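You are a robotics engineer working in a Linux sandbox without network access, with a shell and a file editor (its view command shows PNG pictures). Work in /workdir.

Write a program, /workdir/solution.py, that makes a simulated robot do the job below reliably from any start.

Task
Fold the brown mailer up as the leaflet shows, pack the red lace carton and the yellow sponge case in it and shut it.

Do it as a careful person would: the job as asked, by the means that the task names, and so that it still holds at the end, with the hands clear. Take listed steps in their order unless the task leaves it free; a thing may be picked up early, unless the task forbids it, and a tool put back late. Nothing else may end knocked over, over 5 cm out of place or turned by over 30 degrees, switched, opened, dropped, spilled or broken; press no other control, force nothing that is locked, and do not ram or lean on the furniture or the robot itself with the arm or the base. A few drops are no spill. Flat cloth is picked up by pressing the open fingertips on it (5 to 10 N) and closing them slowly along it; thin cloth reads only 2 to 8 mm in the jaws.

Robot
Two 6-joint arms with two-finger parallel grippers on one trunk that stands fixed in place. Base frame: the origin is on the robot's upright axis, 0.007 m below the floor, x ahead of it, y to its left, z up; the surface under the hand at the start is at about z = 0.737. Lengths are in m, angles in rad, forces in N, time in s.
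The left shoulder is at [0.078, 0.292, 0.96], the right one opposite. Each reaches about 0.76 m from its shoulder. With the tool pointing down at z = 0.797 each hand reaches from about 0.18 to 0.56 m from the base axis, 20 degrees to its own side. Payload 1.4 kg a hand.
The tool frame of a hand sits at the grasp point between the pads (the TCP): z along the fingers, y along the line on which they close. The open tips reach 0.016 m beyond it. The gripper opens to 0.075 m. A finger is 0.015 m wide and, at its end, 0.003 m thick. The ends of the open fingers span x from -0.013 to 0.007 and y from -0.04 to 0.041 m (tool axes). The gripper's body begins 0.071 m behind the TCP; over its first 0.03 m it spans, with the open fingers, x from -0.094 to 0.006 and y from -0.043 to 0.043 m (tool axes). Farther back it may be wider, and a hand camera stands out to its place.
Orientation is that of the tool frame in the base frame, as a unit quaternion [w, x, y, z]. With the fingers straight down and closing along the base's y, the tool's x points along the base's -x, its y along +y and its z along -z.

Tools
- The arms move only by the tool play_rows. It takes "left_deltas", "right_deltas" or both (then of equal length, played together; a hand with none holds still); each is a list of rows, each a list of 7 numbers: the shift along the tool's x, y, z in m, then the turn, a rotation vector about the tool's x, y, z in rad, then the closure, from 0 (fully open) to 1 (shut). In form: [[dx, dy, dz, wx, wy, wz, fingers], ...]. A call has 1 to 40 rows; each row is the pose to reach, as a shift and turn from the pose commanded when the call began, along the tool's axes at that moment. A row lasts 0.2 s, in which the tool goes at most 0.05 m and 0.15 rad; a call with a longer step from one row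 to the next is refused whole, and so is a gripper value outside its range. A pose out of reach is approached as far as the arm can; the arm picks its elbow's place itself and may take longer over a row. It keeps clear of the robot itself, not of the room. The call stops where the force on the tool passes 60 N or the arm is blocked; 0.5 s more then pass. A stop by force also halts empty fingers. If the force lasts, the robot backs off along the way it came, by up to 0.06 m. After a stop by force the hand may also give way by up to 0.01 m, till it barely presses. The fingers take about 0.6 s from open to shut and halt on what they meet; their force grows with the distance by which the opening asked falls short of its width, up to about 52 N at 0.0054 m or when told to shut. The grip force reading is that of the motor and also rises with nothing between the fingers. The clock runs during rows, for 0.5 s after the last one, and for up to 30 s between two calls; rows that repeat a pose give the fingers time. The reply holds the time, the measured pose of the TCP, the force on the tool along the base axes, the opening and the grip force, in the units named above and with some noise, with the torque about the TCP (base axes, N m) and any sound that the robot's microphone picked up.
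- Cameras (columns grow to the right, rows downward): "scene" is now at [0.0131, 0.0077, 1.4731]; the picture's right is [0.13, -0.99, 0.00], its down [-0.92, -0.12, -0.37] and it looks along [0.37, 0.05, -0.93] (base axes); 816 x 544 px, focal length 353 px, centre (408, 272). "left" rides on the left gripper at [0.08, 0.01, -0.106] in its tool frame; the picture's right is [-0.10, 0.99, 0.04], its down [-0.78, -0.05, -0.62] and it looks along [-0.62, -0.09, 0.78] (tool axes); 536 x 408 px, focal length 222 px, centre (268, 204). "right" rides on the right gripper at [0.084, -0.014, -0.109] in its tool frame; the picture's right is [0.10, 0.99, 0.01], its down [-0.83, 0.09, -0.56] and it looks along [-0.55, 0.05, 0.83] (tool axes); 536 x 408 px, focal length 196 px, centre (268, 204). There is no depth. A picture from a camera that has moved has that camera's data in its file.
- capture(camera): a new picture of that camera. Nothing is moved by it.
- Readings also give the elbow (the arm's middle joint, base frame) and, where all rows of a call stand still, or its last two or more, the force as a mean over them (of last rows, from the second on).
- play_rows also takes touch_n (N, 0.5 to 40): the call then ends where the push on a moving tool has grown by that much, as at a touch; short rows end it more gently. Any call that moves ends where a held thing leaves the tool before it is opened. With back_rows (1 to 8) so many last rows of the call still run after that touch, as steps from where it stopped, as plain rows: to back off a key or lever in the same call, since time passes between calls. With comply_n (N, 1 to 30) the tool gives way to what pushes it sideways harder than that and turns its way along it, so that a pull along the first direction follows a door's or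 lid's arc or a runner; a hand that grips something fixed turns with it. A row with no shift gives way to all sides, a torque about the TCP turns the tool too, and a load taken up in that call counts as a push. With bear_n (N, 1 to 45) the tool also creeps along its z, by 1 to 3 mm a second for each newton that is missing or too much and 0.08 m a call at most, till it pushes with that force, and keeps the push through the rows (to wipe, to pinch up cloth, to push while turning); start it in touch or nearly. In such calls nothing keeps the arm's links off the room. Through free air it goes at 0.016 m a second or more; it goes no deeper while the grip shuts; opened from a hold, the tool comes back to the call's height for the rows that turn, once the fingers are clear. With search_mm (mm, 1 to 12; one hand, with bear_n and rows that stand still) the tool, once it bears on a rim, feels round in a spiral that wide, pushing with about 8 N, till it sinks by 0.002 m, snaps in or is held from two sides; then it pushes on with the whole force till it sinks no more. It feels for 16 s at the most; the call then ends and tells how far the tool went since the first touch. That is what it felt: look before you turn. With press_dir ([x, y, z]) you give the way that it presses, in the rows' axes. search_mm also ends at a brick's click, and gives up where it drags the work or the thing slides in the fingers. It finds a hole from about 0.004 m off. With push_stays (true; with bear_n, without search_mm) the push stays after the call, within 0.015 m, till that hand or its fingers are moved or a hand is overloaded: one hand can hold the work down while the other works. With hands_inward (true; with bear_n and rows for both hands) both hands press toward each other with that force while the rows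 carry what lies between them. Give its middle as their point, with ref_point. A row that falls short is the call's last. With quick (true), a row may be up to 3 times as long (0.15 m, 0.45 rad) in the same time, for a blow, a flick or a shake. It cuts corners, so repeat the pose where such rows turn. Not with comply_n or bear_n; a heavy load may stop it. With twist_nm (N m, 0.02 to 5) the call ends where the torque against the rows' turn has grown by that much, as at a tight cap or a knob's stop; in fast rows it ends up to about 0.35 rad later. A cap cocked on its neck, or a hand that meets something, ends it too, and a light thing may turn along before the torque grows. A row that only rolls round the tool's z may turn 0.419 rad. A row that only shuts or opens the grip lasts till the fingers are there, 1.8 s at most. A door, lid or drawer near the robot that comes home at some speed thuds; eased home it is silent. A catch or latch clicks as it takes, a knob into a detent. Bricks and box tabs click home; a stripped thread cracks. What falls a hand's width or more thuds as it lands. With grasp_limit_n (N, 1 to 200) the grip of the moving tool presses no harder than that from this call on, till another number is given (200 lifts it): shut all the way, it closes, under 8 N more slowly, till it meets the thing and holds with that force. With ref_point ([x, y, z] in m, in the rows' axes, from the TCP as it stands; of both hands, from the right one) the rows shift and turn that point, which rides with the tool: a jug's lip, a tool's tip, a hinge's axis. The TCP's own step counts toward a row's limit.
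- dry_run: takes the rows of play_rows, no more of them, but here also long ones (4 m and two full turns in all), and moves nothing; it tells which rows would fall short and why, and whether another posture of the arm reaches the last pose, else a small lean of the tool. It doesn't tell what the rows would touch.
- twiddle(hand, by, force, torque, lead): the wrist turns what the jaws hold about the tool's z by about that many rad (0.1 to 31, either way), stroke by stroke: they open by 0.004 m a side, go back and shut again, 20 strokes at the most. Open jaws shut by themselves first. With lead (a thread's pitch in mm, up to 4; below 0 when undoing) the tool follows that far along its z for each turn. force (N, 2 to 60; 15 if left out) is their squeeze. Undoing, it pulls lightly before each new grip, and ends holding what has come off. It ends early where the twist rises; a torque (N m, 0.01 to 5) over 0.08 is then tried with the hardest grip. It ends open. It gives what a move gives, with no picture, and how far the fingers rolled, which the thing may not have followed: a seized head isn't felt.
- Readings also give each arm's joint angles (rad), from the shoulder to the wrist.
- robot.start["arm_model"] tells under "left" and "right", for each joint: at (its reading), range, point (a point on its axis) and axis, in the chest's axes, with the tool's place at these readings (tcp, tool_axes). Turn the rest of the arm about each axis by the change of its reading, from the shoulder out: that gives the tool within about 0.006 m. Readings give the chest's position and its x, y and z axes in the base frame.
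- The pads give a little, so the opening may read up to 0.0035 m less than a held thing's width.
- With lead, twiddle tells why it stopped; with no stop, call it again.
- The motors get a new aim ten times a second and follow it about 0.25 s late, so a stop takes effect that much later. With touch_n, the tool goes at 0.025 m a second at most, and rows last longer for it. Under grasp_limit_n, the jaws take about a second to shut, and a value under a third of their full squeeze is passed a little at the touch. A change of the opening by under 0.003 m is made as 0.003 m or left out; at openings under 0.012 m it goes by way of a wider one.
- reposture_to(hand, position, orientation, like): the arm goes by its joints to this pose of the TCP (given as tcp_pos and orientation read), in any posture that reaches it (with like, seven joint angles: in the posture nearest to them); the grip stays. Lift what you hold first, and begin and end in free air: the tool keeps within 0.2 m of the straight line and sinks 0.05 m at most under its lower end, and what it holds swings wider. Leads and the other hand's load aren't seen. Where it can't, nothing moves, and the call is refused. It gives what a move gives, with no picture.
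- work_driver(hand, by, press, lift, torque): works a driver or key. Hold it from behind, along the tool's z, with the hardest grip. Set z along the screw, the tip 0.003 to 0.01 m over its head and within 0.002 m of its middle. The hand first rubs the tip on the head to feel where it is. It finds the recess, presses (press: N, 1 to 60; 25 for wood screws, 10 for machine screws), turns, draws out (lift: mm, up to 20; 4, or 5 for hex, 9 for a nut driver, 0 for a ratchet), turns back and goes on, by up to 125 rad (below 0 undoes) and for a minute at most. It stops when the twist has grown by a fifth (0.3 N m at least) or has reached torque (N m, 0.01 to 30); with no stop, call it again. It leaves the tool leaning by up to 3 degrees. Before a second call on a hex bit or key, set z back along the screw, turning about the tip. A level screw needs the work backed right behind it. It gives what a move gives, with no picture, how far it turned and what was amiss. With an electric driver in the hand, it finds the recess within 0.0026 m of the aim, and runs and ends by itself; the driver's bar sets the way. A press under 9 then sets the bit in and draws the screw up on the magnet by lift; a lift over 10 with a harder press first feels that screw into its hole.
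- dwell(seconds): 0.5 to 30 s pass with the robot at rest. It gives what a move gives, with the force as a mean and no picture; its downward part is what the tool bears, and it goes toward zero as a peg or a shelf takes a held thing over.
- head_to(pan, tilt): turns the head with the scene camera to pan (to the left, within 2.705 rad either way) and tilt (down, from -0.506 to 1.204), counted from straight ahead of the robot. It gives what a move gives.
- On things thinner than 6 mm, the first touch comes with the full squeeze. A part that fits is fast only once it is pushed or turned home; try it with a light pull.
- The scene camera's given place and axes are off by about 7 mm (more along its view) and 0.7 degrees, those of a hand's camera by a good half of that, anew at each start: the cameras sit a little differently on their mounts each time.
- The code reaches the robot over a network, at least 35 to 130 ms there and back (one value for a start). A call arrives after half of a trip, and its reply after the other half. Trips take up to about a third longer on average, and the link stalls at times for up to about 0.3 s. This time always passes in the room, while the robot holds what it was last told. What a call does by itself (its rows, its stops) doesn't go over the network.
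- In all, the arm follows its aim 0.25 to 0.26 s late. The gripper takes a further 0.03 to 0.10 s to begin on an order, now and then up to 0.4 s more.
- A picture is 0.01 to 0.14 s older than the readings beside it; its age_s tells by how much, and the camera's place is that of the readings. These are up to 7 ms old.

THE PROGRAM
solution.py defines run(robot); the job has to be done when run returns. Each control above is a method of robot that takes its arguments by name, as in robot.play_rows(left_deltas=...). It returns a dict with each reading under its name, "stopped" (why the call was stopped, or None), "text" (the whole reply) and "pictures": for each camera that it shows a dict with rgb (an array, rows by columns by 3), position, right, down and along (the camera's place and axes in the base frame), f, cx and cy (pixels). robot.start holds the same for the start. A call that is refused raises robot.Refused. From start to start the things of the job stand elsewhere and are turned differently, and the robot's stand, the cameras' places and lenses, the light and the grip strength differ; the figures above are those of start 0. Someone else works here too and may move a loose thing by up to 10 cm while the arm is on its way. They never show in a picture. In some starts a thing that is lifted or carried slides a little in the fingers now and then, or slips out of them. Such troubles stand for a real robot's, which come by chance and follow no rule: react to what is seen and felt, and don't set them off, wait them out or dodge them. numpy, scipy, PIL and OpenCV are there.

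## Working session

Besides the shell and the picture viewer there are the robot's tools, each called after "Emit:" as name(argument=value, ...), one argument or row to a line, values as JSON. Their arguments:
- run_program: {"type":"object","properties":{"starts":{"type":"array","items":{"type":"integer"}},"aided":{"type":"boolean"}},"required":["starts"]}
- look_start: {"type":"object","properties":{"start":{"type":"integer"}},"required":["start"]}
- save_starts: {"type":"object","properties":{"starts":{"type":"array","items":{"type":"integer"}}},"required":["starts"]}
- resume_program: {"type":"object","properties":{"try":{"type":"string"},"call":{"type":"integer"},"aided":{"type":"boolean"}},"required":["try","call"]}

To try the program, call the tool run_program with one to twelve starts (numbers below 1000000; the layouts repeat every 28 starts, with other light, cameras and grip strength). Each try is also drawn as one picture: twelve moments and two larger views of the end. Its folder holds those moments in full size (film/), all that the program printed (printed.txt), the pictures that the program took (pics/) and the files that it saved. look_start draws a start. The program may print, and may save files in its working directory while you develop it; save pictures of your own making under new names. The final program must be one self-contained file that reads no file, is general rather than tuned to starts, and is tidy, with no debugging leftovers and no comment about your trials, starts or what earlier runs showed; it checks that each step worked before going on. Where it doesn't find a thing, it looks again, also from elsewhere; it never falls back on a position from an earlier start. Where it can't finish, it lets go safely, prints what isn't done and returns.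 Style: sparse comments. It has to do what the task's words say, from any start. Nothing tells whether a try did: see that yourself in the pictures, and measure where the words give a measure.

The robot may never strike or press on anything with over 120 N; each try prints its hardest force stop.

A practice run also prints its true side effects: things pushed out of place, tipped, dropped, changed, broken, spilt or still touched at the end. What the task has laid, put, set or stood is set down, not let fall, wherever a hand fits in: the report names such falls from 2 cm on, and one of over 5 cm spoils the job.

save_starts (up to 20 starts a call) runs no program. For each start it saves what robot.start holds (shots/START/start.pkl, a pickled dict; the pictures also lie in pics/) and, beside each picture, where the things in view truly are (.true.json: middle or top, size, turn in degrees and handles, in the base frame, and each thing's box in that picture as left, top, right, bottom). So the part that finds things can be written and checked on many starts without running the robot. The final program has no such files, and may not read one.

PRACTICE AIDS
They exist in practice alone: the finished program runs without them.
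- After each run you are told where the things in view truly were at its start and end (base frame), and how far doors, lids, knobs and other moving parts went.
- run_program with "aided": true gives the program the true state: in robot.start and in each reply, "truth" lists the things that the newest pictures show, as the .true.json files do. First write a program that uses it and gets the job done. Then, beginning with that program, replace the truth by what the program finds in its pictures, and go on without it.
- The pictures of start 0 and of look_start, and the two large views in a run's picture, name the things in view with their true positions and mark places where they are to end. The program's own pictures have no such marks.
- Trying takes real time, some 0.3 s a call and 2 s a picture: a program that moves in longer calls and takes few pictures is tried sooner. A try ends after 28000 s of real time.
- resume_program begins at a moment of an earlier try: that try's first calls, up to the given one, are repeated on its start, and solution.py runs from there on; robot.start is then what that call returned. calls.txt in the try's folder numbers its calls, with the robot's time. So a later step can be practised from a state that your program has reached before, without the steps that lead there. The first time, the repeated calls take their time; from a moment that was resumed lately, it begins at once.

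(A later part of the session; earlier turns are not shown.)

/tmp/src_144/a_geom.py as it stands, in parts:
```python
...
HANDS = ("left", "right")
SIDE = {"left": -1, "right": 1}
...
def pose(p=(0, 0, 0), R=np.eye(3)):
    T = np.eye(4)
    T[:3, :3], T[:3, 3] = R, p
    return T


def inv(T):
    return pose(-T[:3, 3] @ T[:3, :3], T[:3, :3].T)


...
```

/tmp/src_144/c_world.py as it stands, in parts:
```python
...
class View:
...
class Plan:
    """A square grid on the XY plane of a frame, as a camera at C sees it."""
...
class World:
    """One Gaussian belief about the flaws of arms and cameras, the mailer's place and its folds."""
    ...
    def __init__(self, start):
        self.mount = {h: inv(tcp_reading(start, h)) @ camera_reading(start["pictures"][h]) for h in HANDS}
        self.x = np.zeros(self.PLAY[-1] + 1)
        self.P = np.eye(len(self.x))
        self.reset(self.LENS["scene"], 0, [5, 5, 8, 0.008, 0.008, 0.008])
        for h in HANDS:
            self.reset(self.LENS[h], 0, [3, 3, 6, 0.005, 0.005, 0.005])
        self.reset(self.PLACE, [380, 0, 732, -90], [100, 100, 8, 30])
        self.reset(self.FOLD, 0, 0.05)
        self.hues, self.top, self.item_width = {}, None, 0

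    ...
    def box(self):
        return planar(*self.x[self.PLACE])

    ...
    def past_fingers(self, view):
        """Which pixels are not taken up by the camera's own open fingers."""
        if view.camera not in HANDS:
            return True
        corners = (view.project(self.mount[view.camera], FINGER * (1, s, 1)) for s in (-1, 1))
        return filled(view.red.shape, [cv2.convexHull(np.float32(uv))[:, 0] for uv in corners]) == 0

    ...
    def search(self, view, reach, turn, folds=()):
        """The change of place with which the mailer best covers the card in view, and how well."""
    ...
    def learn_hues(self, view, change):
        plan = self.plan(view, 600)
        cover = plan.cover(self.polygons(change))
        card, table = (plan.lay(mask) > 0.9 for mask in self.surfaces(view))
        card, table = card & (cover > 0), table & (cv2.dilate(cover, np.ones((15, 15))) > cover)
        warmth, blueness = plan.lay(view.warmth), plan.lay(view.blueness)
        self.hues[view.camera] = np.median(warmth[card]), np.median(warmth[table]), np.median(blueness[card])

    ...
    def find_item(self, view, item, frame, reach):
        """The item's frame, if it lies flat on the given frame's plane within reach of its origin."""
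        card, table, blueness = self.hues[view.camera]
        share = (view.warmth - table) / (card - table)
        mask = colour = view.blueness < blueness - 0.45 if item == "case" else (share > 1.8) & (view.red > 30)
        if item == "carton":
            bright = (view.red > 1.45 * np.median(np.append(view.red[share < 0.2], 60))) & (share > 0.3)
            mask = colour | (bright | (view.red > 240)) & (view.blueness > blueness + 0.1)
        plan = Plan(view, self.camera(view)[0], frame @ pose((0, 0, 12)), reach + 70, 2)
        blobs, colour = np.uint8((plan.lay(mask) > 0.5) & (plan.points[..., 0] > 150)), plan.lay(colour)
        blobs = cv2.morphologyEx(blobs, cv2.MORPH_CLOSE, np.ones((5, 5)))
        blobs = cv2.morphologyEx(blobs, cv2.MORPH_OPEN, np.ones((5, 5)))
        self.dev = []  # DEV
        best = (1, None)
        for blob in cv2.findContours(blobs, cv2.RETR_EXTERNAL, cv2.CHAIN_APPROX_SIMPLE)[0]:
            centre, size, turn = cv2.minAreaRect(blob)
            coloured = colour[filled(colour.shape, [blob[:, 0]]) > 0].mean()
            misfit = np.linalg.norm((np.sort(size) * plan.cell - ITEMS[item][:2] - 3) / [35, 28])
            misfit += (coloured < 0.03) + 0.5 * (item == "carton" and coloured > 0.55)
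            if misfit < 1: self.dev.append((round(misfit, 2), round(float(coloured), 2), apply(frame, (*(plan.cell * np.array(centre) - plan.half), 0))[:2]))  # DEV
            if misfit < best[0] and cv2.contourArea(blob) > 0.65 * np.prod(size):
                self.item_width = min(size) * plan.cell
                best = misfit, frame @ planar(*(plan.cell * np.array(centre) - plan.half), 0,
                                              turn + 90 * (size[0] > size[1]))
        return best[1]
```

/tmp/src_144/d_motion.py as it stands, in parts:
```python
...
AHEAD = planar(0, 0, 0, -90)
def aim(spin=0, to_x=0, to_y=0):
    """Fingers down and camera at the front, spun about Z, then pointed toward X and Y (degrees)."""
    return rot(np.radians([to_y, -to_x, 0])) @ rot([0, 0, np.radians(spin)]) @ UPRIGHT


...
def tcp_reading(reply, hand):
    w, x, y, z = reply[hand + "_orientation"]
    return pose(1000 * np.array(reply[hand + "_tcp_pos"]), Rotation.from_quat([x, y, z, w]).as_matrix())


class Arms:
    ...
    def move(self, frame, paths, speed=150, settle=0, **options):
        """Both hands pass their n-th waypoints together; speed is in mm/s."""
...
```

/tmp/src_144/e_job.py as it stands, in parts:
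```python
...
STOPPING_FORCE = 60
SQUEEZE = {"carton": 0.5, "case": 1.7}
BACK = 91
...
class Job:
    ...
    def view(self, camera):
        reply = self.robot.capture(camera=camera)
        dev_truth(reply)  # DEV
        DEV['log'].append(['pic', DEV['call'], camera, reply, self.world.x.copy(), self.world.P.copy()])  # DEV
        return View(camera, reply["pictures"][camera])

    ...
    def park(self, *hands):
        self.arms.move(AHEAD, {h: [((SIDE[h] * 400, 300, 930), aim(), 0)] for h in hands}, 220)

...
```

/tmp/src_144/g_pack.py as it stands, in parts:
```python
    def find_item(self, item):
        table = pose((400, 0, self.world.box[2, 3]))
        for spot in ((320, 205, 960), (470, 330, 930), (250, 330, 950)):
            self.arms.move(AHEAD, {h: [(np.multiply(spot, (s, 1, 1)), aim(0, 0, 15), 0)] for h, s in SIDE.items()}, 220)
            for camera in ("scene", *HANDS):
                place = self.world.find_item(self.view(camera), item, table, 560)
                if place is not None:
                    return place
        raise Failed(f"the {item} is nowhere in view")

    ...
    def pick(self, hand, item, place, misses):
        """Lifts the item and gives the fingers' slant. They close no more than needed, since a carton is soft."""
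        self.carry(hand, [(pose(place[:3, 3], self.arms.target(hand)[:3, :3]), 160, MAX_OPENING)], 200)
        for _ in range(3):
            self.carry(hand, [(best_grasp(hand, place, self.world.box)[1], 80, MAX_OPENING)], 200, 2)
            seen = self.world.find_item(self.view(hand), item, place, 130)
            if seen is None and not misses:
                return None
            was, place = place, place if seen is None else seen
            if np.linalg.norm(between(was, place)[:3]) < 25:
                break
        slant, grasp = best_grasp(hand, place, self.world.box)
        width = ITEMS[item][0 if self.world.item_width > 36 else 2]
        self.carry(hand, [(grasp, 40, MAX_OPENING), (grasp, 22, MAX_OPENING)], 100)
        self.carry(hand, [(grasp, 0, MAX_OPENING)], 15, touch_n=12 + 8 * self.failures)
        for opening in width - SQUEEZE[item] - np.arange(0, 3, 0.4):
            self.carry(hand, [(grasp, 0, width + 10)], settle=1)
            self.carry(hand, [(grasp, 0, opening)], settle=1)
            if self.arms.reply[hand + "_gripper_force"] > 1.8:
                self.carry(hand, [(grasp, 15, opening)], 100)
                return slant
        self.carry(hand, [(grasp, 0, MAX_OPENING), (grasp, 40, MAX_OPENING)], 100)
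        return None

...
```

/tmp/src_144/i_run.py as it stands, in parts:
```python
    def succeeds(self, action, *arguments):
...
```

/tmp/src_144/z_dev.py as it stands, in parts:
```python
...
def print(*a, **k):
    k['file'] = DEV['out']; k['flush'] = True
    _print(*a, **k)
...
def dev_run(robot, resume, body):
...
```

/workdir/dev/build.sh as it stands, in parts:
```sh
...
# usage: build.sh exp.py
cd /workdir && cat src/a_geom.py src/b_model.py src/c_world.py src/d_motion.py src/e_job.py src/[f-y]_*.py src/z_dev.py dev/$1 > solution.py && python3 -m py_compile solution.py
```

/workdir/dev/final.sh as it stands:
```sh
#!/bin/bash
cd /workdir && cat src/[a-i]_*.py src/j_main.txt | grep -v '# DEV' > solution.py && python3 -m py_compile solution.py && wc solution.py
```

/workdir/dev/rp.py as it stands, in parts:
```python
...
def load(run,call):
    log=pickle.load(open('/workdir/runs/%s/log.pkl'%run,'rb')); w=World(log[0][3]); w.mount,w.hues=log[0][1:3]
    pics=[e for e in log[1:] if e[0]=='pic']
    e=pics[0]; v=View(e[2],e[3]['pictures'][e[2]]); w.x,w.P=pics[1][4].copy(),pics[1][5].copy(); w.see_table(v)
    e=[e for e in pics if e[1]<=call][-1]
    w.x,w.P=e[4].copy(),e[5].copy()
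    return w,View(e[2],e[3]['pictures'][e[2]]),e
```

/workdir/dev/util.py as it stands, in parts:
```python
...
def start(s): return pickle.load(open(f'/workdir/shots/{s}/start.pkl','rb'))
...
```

View /tmp/ends_144.png

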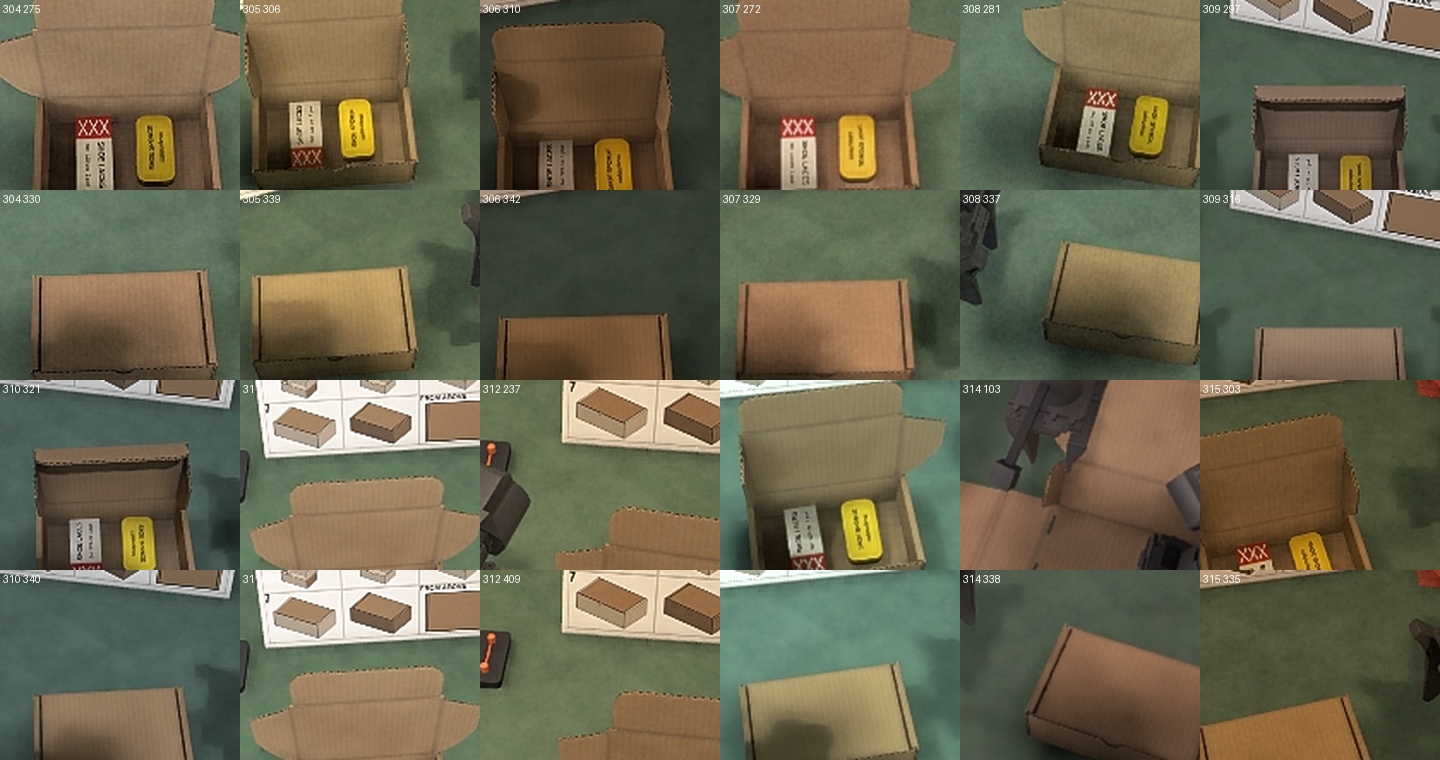

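View /workdir/runs/144_start312/pics/350_scene.png

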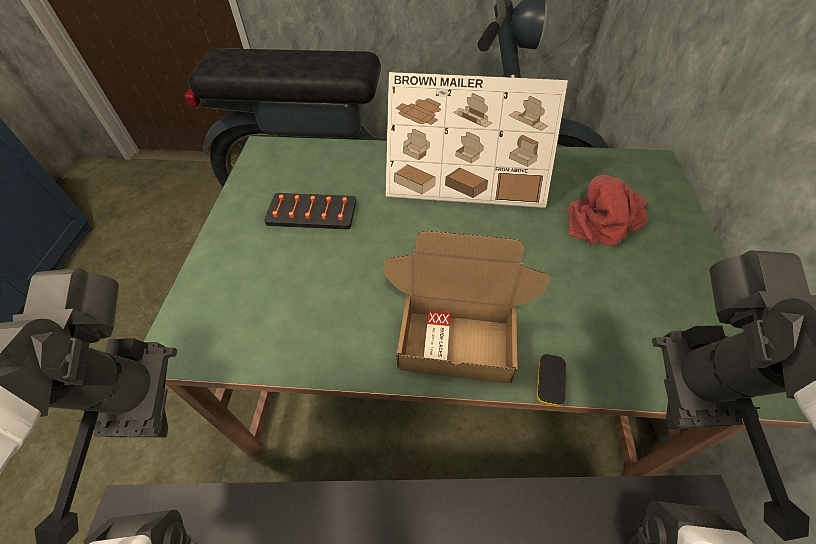

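```bash
cd /workdir; cat dev/rp.py; python3 - <<'E'
import re
p='src/c_world.py'; s=open(p).read()
s=s.replace("""            mask = colour | (bright | (view.red > 240)) & (view.blueness > blueness + 0.1)
""","""            mask = colour | (bright | (view.red > 240)) & (view.blueness > blueness + 0.1)
        elif self.case_upturned:
            grey = (share > 0.3) & (share < 0.9) & (view.blueness > blueness + 0.15)
            mask = colour | grey & self.past_fingers(view)
""")
s=s.replace("self.hues, self.top, self.item_width = {}, None, 0","self.hues, self.top = {}, None\n        self.item_width, self.case_upturned = 0, False")
open(p,'w').write(s)
E
dev/build.sh x.py; ls runs/144_start312/pics | grep png | awk -F_ '$1>=255' | tr '\n' ' '; cat runs/144_start312/pics/352_right.json
```

```text
import sys,pickle,glob,re; sys.path.insert(0,'/workdir/dev')
from geo import *
import solution
solution.dev_seen=lambda *a:None
def load(run,call):
    log=pickle.load(open('/workdir/runs/%s/log.pkl'%run,'rb')); w=World(log[0][3]); w.mount,w.hues=log[0][1:3]
    pics=[e for e in log[1:] if e[0]=='pic']
    e=pics[0]; v=View(e[2],e[3]['pictures'][e[2]]); w.x,w.P=pics[1][4].copy(),pics[1][5].copy(); w.see_table(v)
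    e=[e for e in pics if e[1]<=call][-1]
    w.x,w.P=e[4].copy(),e[5].copy()
    return w,View(e[2],e[3]['pictures'][e[2]]),e
263_scene.png 264_scene.png 267_left.png 288_scene.png 289_scene.png 291_scene.png 292_scene.png 295_right.png 303_right.png 309_scene.png 310_scene.png 313_right.png 321_right.png 332_scene.png 333_scene.png 336_right.png 345_right.png 350_scene.png 351_left.png 352_right.png 354_scene.png 355_left.png 356_right.png 358_scene.png 359_left.png 360_right.png 367_scene.png 368_left.png 369_right.png 371_scene.png 372_left.png 373_right.png 375_scene.png 376_left.png 377_right.png 384_scene.png 385_left.png 386_right.png 388_scene.png 389_left.png 390_right.png 392_scene.png 393_left.png 394_right.png 401_scene.png 402_left.png 403_right.png 405_scene.png 406_left.png 407_right.png 409_scene.png 410_left.png 411_right.png {"position": [0.0924, -0.3215, 1.0744], "right": [-0.1088, 0.993, 0.0443], "down": [0.6587, 0.0387, 0.7515], "along": [0.7445, 0.111, -0.6583], "f": 182.9, "cx": 268.0, "cy": 204.0, "age_s": 0.11}
```

```bash
cd /workdir; cat > dev/up.py <<'E'
from rp import *
import json
w,v,e=load('145_start312',213)
w.case_upturned=True
tiles=[]
for f in sorted(glob.glob('/workdir/runs/144_start312/pics/3[456]*.png')):
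    d=json.load(open(f[:-3]+'json')); d['rgb']=cv2.imread(f)[...,::-1]; cam=f.split('_')[-1][:-4]
    v=View(cam,d); p=w.find_item(v,'case',pose((400,0,w.box[2,3])),560)
    print(f[-14:],None if p is None else p[:2,3],w.dev,w.item_width)
    card, table, blueness = w.hues[cam]; share=(v.warmth-table)/(card-table)
    grey=(share > 0.3) & (share < 0.9) & (v.blueness > blueness + 0.15); col=v.blueness<blueness-0.45
    im=d['rgb'].copy(); im[grey]=(0,0,255); im[col]=(255,0,255)
    if cam!='left' and len(tiles)<6: tiles.append(cv2.resize(im,(536,408)))
cv2.imwrite('/tmp/up.png',np.vstack([np.hstack(tiles[:3]),np.hstack(tiles[3:6])])[...,::-1])
E
cd dev; python3 up.py
```

```text
/345_right.png [ 386.462 -261.692] [(np.float64(0.49), 0.15, array([ 386.462, -261.692]))] 47.70421600341797
/350_scene.png None [] 47.70421600341797
s/351_left.png [ 353.2 -243.6] [(np.float64(0.52), 0.29, array([ 353.2, -243.6]))] 67.24844360351562
/352_right.png [ 359.615 -262.923] [(np.float64(0.17), 0.07, array([ 359.615, -262.923]))] 45.891178131103516
/354_scene.png None [] 45.891178131103516
s/355_left.png None [] 45.891178131103516
/356_right.png [ 363.567 -267.208] [(np.float64(0.25), 0.12, array([ 363.567, -267.208]))] 59.5128173828125
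/358_scene.png None [] 59.5128173828125
s/359_left.png None [(np.float64(0.61), 0.29, array([ 370.47 , -245.022]))] 59.5128173828125
/360_right.png [ 362.588 -266.647] [(np.float64(0.11), 0.03, array([ 362.588, -266.647]))] 47.53697967529297
/367_scene.png None [] 47.53697967529297
s/368_left.png [ 351. -244.] [(np.float64(0.52), 0.29, array([ 351., -244.]))] 67.85617065429688
/369_right.png [ 360.752 -262.334] [(np.float64(0.17), 0.07, array([ 360.752, -262.334]))] 47.17163848876953
```

View /tmp/up.png

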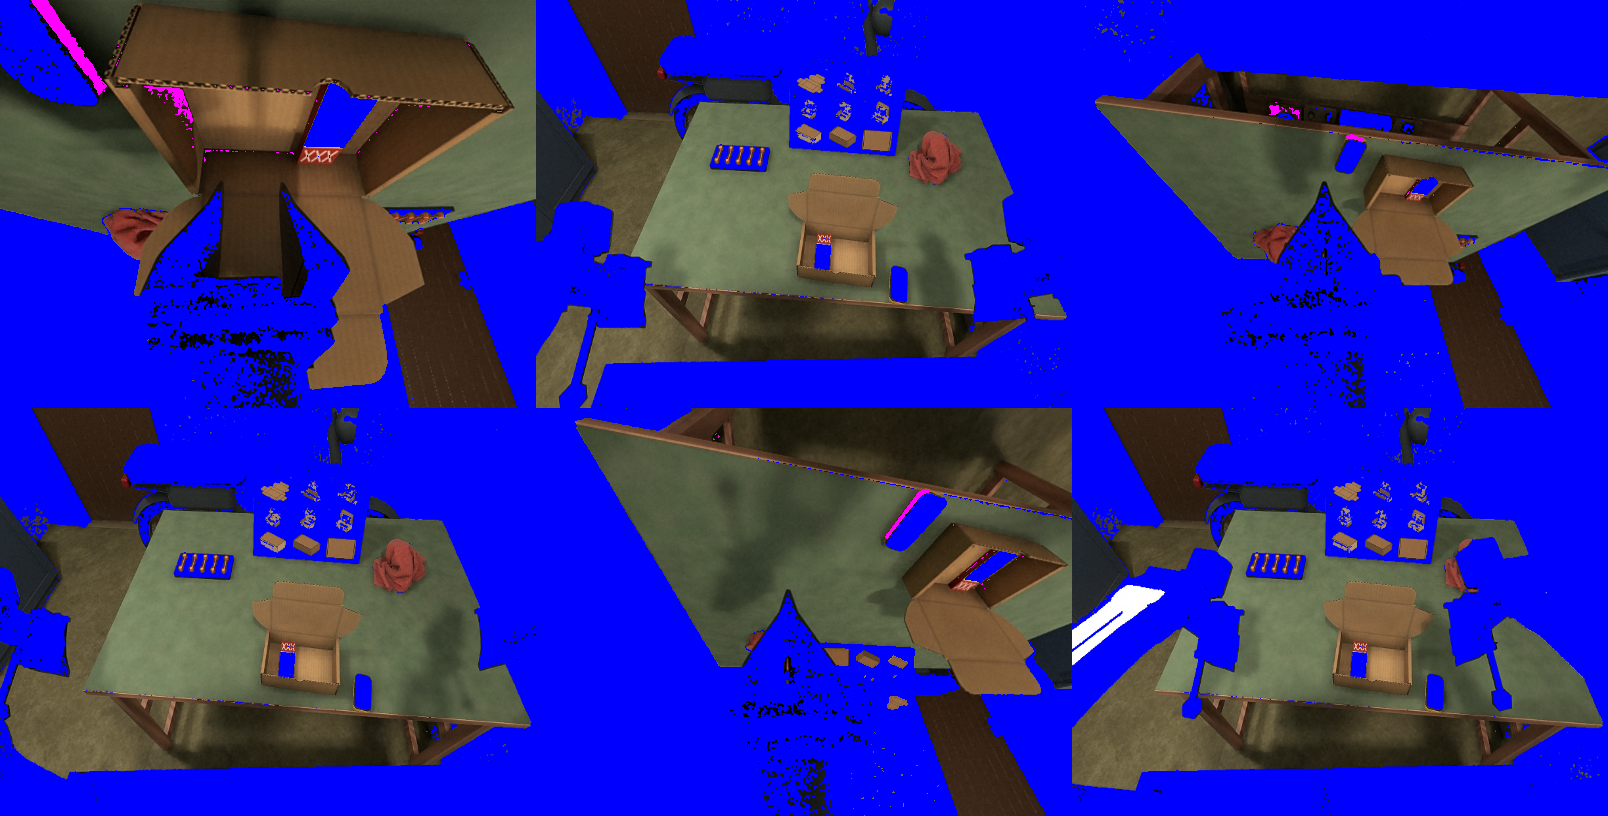

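```bash
cd /workdir; python3 - <<'E'
def sub(p,a,b):
    s=open(p).read(); assert s.count(a)==1,(p,a); open(p,'w').write(s.replace(a,b))
sub('src/e_job.py','"case": 1.7}','"case": 4.0}')
sub('src/g_pack.py',"width - SQUEEZE[item] - np.arange(0, 3, 0.4):","width - SQUEEZE[item] - np.r_[0:3:0.4, 4, 5.5, 7]:")
sub('src/g_pack.py',"""        for spot in ((320, 205, 960), (470, 330, 930), (250, 330, 950)):
            self.arms.move(AHEAD, {h: [(np.multiply(spot, (s, 1, 1)), aim(0, 0, 15), 0)] for h, s in SIDE.items()}, 220)
            for camera in ("scene", *HANDS):
                place = self.world.find_item(self.view(camera), item, table, 560)
                if place is not None:
                    return place
""","""        for self.world.upturned in (False, True):
            for spot in ((320, 205, 960), (470, 330, 930), (250, 330, 950), (110, 370, 960)):
                self.arms.move(AHEAD, {h: [(np.multiply(spot, (s, 1, 1)), aim(0, 0, 15), 0)] for h, s in SIDE.items()}, 220)
                for camera in ("scene", *HANDS):
                    place = self.world.find_item(self.view(camera), item, table, 560)
                    if place is not None:
                        return place
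""".replace(", (110, 370, 960)",""))
s=open('src/c_world.py').read().replace("case_upturned","upturned"); open('src/c_world.py','w').write(s)
sub('src/j_main.txt',"    job.succeeds(job.park, *HANDS)","""    if "crack" in job.arms.heard:
        print("Something cracked in the fingers; it may be spoilt.")
    job.succeeds(job.park, *HANDS)""")
E
sed -i 's/case_upturned/upturned/' dev/up.py
cat > dev/x_up.py <<'E'
def run(robot):
    now=robot.start
    def b(j):
        j.arms.reply=now; j.arms.command={h:tcp_reading(now,h) for h in HANDS}; j.arms.opening={h:min(1000*now[h+'_width'],75) for h in HANDS}
        print('OK' if j.succeeds(j.pack,'case') else 'FAILED')
        j.park(*HANDS); j.view('scene')
    dev_run(robot,('145_start312',211),b)
E
dev/build.sh x_up.py; sed -n 345,351p runs/144_start312/calls.txt
python3 - <<'E'
import cv2,numpy as np
im=cv2.imread('/workdir/runs/144_start312/pics/350_scene.png')[...,::-1].astype(np.float32)
l=np.log(cv2.GaussianBlur(im,(0,0),0.8)+3); np.set_printoptions(precision=2,suppress=True,linewidth=200)
print((l[...,2]-l[...,1])[380,532:548]); print(im[380,534:544])
E
```

```text
345 678.6 s play_rows
346 681.2 s play_rows
347 684.0 s play_rows
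348 686.1 s play_rows
349 686.2 s capture
350 686.3 s capture
351 686.4 s capture
[-0.33 -0.32 -0.32 -0.38 -0.48 -0.49 -0.46 -0.53 -0.36 -0.18 -0.12 -0.11 -0.11 -0.12 -0.13 -0.15]
[[ 71.  76.  55.]
 [ 69.  73.  51.]
 [ 66.  65.  36.]
 [114.  99.  60.]
 [166. 145. 100.]
 [ 48.  33.   6.]
 [ 47.  41.  31.]
 [ 47.  42.  36.]
 [ 47.  41.  37.]
 [ 45.  39.  36.]]
```

Emit:
resume_program(
  try="144_start312",
  call=349,
  aided=true,
)

```text
start 312: the program ran to its end; ended at 729 s after 56 calls; force stops 0; side effects: none; picture: runs/152_start312/film.png
truly, at the start (base frame, m): brown mailer middle [0.458, -0.063, 0.737], turned -123.0 degrees; red lace carton middle [0.506, 0.242, 0.744], turned 134.0 degrees; brown mailer inside top [0.461, -0.065, 0.738], turned -123.0 degrees; yellow sponge case middle [0.483, -0.385, 0.744], turned 100.0 degrees; brown mailer right inner wall middle [0.344, -0.239, 0.737], turned to 0.0 degrees (shut 90.0, open 0.0); brown mailer right wall top middle [0.362, -0.21, 0.737], turned to 0.0 degrees (shut 90.0, open 0.0); brown mailer left front ear middle [0.45, 0.103, 0.737], turned to -0.0 degrees (shut 90.0, open 0.0); brown mailer right outer wall middle [0.381, -0.18, 0.737], turned to 0.0 degrees (shut 90.0, open 0.0)
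truly, at the end (base frame, m): brown mailer middle [0.44, -0.093, 0.737], turned -98.0 degrees; red lace carton middle [0.454, -0.055, 0.747], turned 173.0 degrees; brown mailer inside top [0.444, -0.094, 0.738], turned -98.0 degrees; yellow sponge case middle [0.451, -0.134, 0.747], turned -9.0 degrees; brown mailer right lid wing middle [0.492, -0.222, 0.867], turned to -0.0 degrees (shut 90.0, open 0.0); brown mailer right wall top middle [0.425, -0.197, 0.8], turned to 90.4 degrees (shut 90.0, open 0.0); brown mailer right outer wall middle [0.425, -0.201, 0.769], turned to 89.6 degrees (shut 90.0, open 0.0); brown mailer right inner wall middle [0.426, -0.194, 0.769], turned to 89.0 degrees (shut 90.0, open 0.0); brown mailer tuck flap middle [0.511, -0.103, 0.958], turned to -0.0 degrees (shut 90.0, open 0.0); brown mailer front wall middle [0.373, -0.084, 0.768], turned to 89.3 degrees (shut 90.0, open 0.0); brown mailer lid middle [0.508, -0.103, 0.865], turned to -1.1 degrees (shut 90.0, open 0.0); brown mailer back wall middle [0.506, -0.102, 0.769], turned to 89.3 degrees (shut 90.0, open 0.0); brown mailer left wall top middle [0.454, 0.011, 0.8], turned to 91.2 degrees (shut 90.0, open 0.0); brown mailer left outer wall middle [0.454, 0.014, 0.769], turned to 89.6 degrees (shut 90.0, open 0.0); brown mailer left lid wing middle [0.525, 0.017, 0.867], turned to 0.2 degrees (shut 90.0, open 0.0)
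truly, parts that move: brown mailer right inner wall turns from 90 (shut) to 0 (open) degrees: 0 at the start, 0 to 89 on the way, 89 at the end; brown mailer right wall top turns from 90 (shut) to 0 (open) degrees: 0 at the start, 0 to 90.4 on the way, 90.4 at the end; brown mailer left front ear turns from 90 (shut) to 0 (open) degrees: -0 at the start, -0 to -0 on the way, -0 at the end; brown mailer right outer wall turns from 90 (shut) to 0 (open) degrees: 0 at the start, 0 to 89.6 on the way, 89.6 at the end; brown mailer right front ear turns from 90 (shut) to 0 (open) degrees: 89.6 at the start, 89.6 to 89.6 on the way, 89.6 at the end; brown mailer right lid wing turns from 90 (shut) to 0 (open) degrees: -0 at the start, -0 to -0 on the way, -0 at the end; brown mailer front wall turns from 90 (shut) to 0 (open) degrees: 89.2 at the start, 89.2 to 89.3 on the way, 89.3 at the end; brown mailer lid turns from 90 (shut) to 0 (open) degrees: -1.1 at the start, -1.1 to -1.1 on the way, -1.1 at the end
```

```bash
cd /workdir; grep -v TRUE runs/152_start312/log.txt | cut -c1-170 | head -50; ls runs/152_start312/pics | grep png | tr '\n' ' '
```

```text
#212 t687 | L [-346,-290,228] e[-1,0,0] F[0,2,2] w0 | R [286,-175,229] e[1,1,1] F[-1,-2,-2] w0 BOX[0.437,-0.092,0.737] -99.0 0 lid=-1 Ltop=91
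#216 t689 | L [-514,-197,199] e[1,-2,0] F[3,-2,-2] w0 | R [412,-23,196] e[3,3,-2] F[-2,-4,-2] w0 
#220 t691 | L [-296,-155,219] e[3,0,1] F[0,-3,-3] w0 | R [196,-67,219] e[3,-2,0] F[1,-3,-3] w0 
#224 t693 | L [-345,-294,227] e[0,-3,-1] F[2,2,3] w0 | R [287,-176,230] e[2,0,1] F[-2,1,2] w0 
  MOVED? [ 24 -24   0   3]
  seen 1 scene 301 of 337 [446.1 -90.8 731.4 -98.4] front=89 back=91 lid=-1 tuck=-2 Lfe=90 Lbe=90 Lwing=-1 Louter=89 Ltop=89 Linner=90 Rfe=90 Rbe=90 Router=89 Rtop=89 Rin
  seen 2 scene 328 of 365 [446.1 -90.1 731.5 -98.6] front=88 back=91 lid=-1 tuck=-2 Lfe=86 Lbe=85 Lwing=-1 Louter=90 Ltop=89 Linner=90 Rfe=90 Rbe=90 Router=89 Rtop=89 Rin
item case [164.5 -68.8] 67.46537017822266
#228 t695 | R [167,-72,163] e[3,-3,3] F[1,-4,-1] w75 
#229 t697 | R [164,-70,91] e[0,-2,3] F[0,1,1] w75 
#231 t698 | R [186,-56,31] e[1,1,1] F[-1,2,-1] w75 
#232 t700 | R [184,-58,10] e[-1,0,2] F[0,1,3] w75 
#233 t702 | R [183,-58,10] e[-2,-1,2] F[1,0,0] w58 
#234 t703 | R [184,-58,10] e[-2,-1,2] F[-2,2,0] w47 
#235 t704 | R [185,-58,23] e[0,-1,0] F[-1,-1,-3] w47 
item width 48.0
#236 t705 | R [184,-59,86] e[-1,0,1] F[1,-3,-1] w47 
#237 t707 | R [39,-2,88] e[-1,-2,3] F[4,-4,0] w47 
#238 t708 | R [37,2,58] e[-3,-3,3] F[2,-2,2] w47 
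#239 t709 | R [37,2,20] e[-3,-3,2] F[2,-4,3] w47 
#240 t710 | R [38,15,18] e[-2,-3,3] F[1,-3,1] w47 BOX[0.44,-0.093,0.737] -98.0 0 
#241 t710 | R [38,15,13] e[-2,-3,4] F[1,-1,3] w47 
#242 t712 | R [37,15,12] e[-3,-3,3] F[2,-2,1] w58 
#243 t713 | R [38,2,101] e[-2,-1,1] F[-2,4,-2] w58 
#244 t718 | L [-210,-44,108] e[1,-2,-2] F[0,-1,-1] w0 | R [213,22,113] e[-1,0,3] F[1,0,0] w0 
#245 t720 | L [-368,-298,228] e[1,2,-1] F[1,0,-3] w0 | R [261,-199,229] e[-2,5,0] F[-1,0,-3] w0 
#249 t722 | L [-534,-202,194] e[2,-3,-5] F[4,-3,-2] w0 | R [393,-57,197] e[0,1,-1] F[-1,-3,-2] w0 
#253 t724 | L [-318,-168,218] e[1,-2,-1] F[-2,-4,-3] w0 | R [176,-93,220] e[1,-2,2] F[1,-1,-1] w0 
#257 t726 | L [-371,-301,228] e[-2,-1,-1] F[1,2,1] w0 | R [267,-200,228] e[3,4,0] F[-1,2,2] w0 
#261 t728 | L [-537,-199,199] e[-1,-1,0] F[4,-3,-2] w0 | R [393,-57,200] e[0,1,1] F[-2,-6,-2] w0 
  seen 3 scene 335 of 367 [449.1 -91.2 731.4 -97.6] front=88 back=91 lid=-1 tuck=-2 Lfe=85 Lbe=85 Lwing=-1 Louter=90 Ltop=89 Linner=90 Rfe=90 Rbe=90 Router=89 Rtop=89 Rin
item case [-41.3  -4. ] 72.11102294921875
OK
#266 t729 | L [-466,-213,198] e[1,0,-1] F[3,-5,-2] w0 | R [327,-102,200] e[1,5,1] F[1,4,1] w0 
398_scene.png 400_scene.png 401_left.png 402_right.png 404_scene.png 405_left.png 406_right.png 408_scene.png 409_left.png 410_right.png 412_scene.png 413_left.png 414_scene.png 417_right.png 433_scene.png 434_left.png 435_right.png 437_scene.png 438_left.png 439_right.png 441_scene.png 442_left.png 443_right.png 445_scene.png 446_left.png 447_right.png 449_scene.png 450_left.png 451_right.png 452_scene.png 454_scene.png 
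```

```bash
cd /workdir; python3 - <<'E'
def sub(p,a,b):
    s=open(p).read(); assert s.count(a)==1,(p,a); open(p,'w').write(s.replace(a,b))
sub('src/c_world.py','''        if item == "carton":
            bright = (view.red > 1.45 * np.median(np.append(view.red[share < 0.2], 60))) & (share > 0.3)
''','''        bright = (view.red > 1.45 * np.median(np.append(view.red[share < 0.2], 60))) & (share > 0.3)
        if item == "carton":
''')
sub('src/c_world.py','mask = colour | grey & self.past_fingers(view)','mask = colour | grey & ~bright & self.past_fingers(view)')
E
dev/build.sh x.py
cat > dev/up.py <<'E'
from rp import *
log=pickle.load(open('/workdir/runs/152_start312/log.pkl','rb'))
w,v,e=load('145_start312',213)
w.upturned=True
tiles=[]
for e in log[1:]:
    if e[0]!='pic': continue
    cam=e[2]; v=View(cam,e[3]['pictures'][cam]); w.x=e[4].copy(); p=w.find_item(v,'case',pose((400,0,w.box[2,3])),560)
    print(e[1],cam,None if p is None else (inv(w.box)@p)[:2,3].round(),[(float(a),b,c.round()) for a,b,c in w.dev])
    card, table, blueness = w.hues[cam]; share=(v.warmth-table)/(card-table)
    bright = (v.red > 1.45 * np.median(np.append(v.red[share < 0.2], 60))) & (share > 0.3)
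    grey=(share > 0.3) & (share < 0.9) & (v.blueness > blueness + 0.15)&~bright; col=v.blueness<blueness-0.45
    im=v.rgb.copy(); im[grey]=(0,0,255); im[col]=(255,0,255)
    if e[1] in (230,246,248,252,256,264): tiles.append(cv2.resize(im,(536,408)))
tiles+=tiles
cv2.imwrite('/tmp/up.png',np.vstack([np.hstack(tiles[:3]),np.hstack(tiles[3:6])])[...,::-1])
E
cd dev; python3 up.py
```

```text
213 scene None []
214 left [181. -46.] [(0.54, 0.3, array([ 351., -242.]))]
215 right [201. -33.] [(0.17, 0.07, array([ 360., -263.]))]
217 scene None []
218 left None []
219 right [203. -29.] [(0.28, 0.11, array([ 364., -266.]))]
221 scene None []
222 left None [(0.51, 0.27, array([ 366., -244.]))]
223 right None []
225 scene None []
226 left [182. -43.] [(0.52, 0.28, array([ 354., -242.]))]
227 scene None []
230 right [186. -56.] [(0.3, 0.07, array([ 363., -265.]))]
246 scene None []
247 left None []
248 right None []
250 scene None []
251 left None []
252 right None []
254 scene None []
255 left [29. 20.] [(0.62, 0.17, array([ 462., -122.]))]
256 right [40. 18.] [(0.16, 0.03, array([ 458., -132.]))]
258 scene None []
259 left None []
260 right None []
262 scene None []
263 left None []
264 right None []
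265 scene None []
267 scene None []
```

View /tmp/up.png

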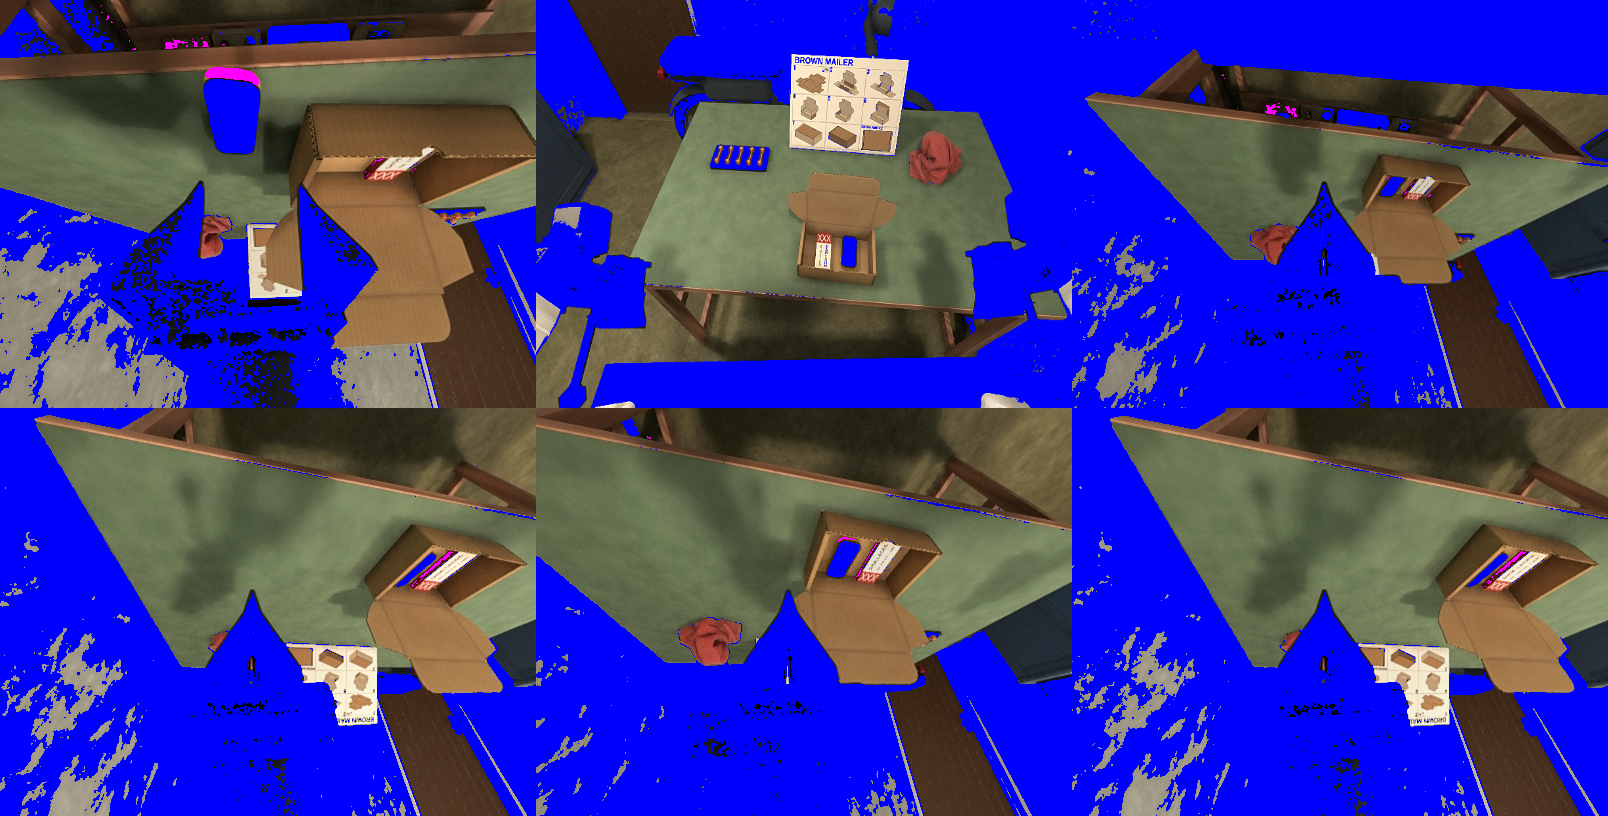

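```bash
cd /workdir; cat > dev/items2.py <<'E'
from rp import *
from multiprocessing import Pool
def one(s):
    st=pickle.load(open('/workdir/shots/%s/start.pkl'%s,'rb')); w=World(st); v=View('scene',st['pictures']['scene'])
    fit,ch=w.search(v,240,72); w.learn_hues(v,ch); w.x[w.PLACE]+=ch
    p=w.find_item(v,'case',pose((400,0,732)),560)
    return s,None if p is None else p[:2,3].round().tolist()
def two(d):
    run=d.split('/')[-1]
    if not os.path.exists(d+'/log.pkl'): return []
    L=open(d+'/log.txt').read(); out=[]
    m=re.search(r'== 11 .*call (\d+)',L); n=re.search(r'== 12 .*call (\d+)',L)
    if not m or '== 0 ' not in L: return []
    log=pickle.load(open(d+'/log.pkl','rb')); w=World(log[0][3]); w.mount,w.hues=log[0][1:3]
    for e in log[1:]:
        if e[0]=='pic' and int(m[1])<e[1]<=(int(n[1]) if n else 9999) and len(e[4])==len(w.x):
            w.x=e[4].copy(); p=w.find_item(View(e[2],e[3]['pictures'][e[2]]),'case',pose((400,0,w.box[2,3])),560)
            out.append(('%s:%d'%(run,e[1]),None if p is None else p[:2,3].round().tolist()))
    return out
if __name__=='__main__':
    with Pool(8) as p:
        r=p.map(one,sorted(os.listdir('/workdir/shots'),key=int))
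        r+=sum(p.map(two,sorted(glob.glob('/workdir/runs/1[0-3]*'))),[])
    pickle.dump(dict(r),open(sys.argv[1],'wb')); print(len(r),sum(v is None for k,v in r))
E
cd dev; python3 items2.py /tmp/a.pkl; cd ..
python3 - <<'E'
def sub(p,a,b):
    s=open(p).read(); assert s.count(a)==1,(p,a); open(p,'w').write(s.replace(a,b))
s=open('src/c_world.py').read()
a=s.index('        mask = colour = view.blueness < blueness - 0.45'); b=s.index('        plan = Plan(view, self.camera(view)[0], frame @ pose((0, 0, 12))')
s=s[:a]+'''        bright = (view.red > 1.45 * np.median(np.append(view.red[share < 0.2], 60))) & (share > 0.3)
        if item == "carton":
            colour = (share > 1.8) & (view.red > 30)
            mask = colour | (bright | (view.red > 240)) & (view.blueness > blueness + 0.1)
        else:
            colour = (share < 1.8) & (view.blueness < blueness - 0.45)
            underside = (abs(share - 0.6) < 0.3) & (view.blueness > blueness + 0.15) & ~bright
            mask = colour | underside & self.past_fingers(view) if self.upturned else colour
'''+s[b:]
open('src/c_world.py','w').write(s)
E
dev/build.sh x.py; cd dev; python3 items2.py /tmp/b.pkl; python3 - <<'E'
import pickle,numpy as np
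a,b=(pickle.load(open('/tmp/%s.pkl'%k,'rb')) for k in 'ab')
for k in a:
    if (a[k] is None)!=(b[k] is None) or a[k] and np.abs(np.subtract(a[k],b[k])).max()>1: print(k,a[k],b[k])
E
python3 up.py | grep -v 'None \[\]'
```

```text
124 6
124 6
214 left [181. -46.] [(0.54, 0.3, array([ 351., -242.]))]
215 right [201. -33.] [(0.17, 0.07, array([ 360., -263.]))]
219 right [203. -29.] [(0.28, 0.11, array([ 364., -266.]))]
222 left None [(0.51, 0.27, array([ 366., -244.]))]
226 left [182. -43.] [(0.52, 0.28, array([ 354., -242.]))]
230 right [186. -56.] [(0.3, 0.07, array([ 363., -265.]))]
255 left [29. 20.] [(0.62, 0.17, array([ 462., -122.]))]
256 right [40. 18.] [(0.16, 0.03, array([ 458., -132.]))]
```

```bash
cd /workdir; dev/final.sh; grep -n "DEV\|dev_\|print(\|open(" solution.py; python3 -m pyflakes solution.py 2>&1 | head; awk 'length>125' solution.py | wc -l; cp solution.py /tmp/solution_153.py; rm -rf /tmp/src_153; cp -r src /tmp/src_153; sed -n '/def find_item(self, item)/,/def is_packed/p' solution.py; tail -16 solution.py
```

```text
 1467  8636 70581 solution.py
1462:            print(f"Could not {name}: {trouble}.")
1463:            print("Not done:", "; ".join(left for left, *_ in steps[done:]))
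1466:        print("Something cracked in the fingers; it may be spoilt.")
python3.13: No module named pyflakes
1
    def find_item(self, item):
        table = pose((400, 0, self.world.box[2, 3]))
        for self.world.upturned in (False, True):
            for spot in ((320, 205, 960), (470, 330, 930), (250, 330, 950)):
                self.arms.move(AHEAD, {h: [(np.multiply(spot, (s, 1, 1)), aim(0, 0, 15), 0)] for h, s in SIDE.items()}, 220)
                for camera in ("scene", *HANDS):
                    place = self.world.find_item(self.view(camera), item, table, 560)
                    if place is not None:
                        return place
        raise Failed(f"the {item} is nowhere in view")

    def is_packed(self, item, place):
                ("bend the tuck", self.bend_tuck),
                ("shut the lid", self.shut_lid)]


def run(robot):
    job = Job(robot)
    steps = job.steps()
    for done, (name, *step) in enumerate(steps):
        trouble = job.attempt(*step)
        if trouble:
            print(f"Could not {name}: {trouble}.")
            print("Not done:", "; ".join(left for left, *_ in steps[done:]))
            break
    if "crack" in job.arms.heard:
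        print("Something cracked in the fingers; it may be spoilt.")
    job.succeeds(job.park, *HANDS)
```

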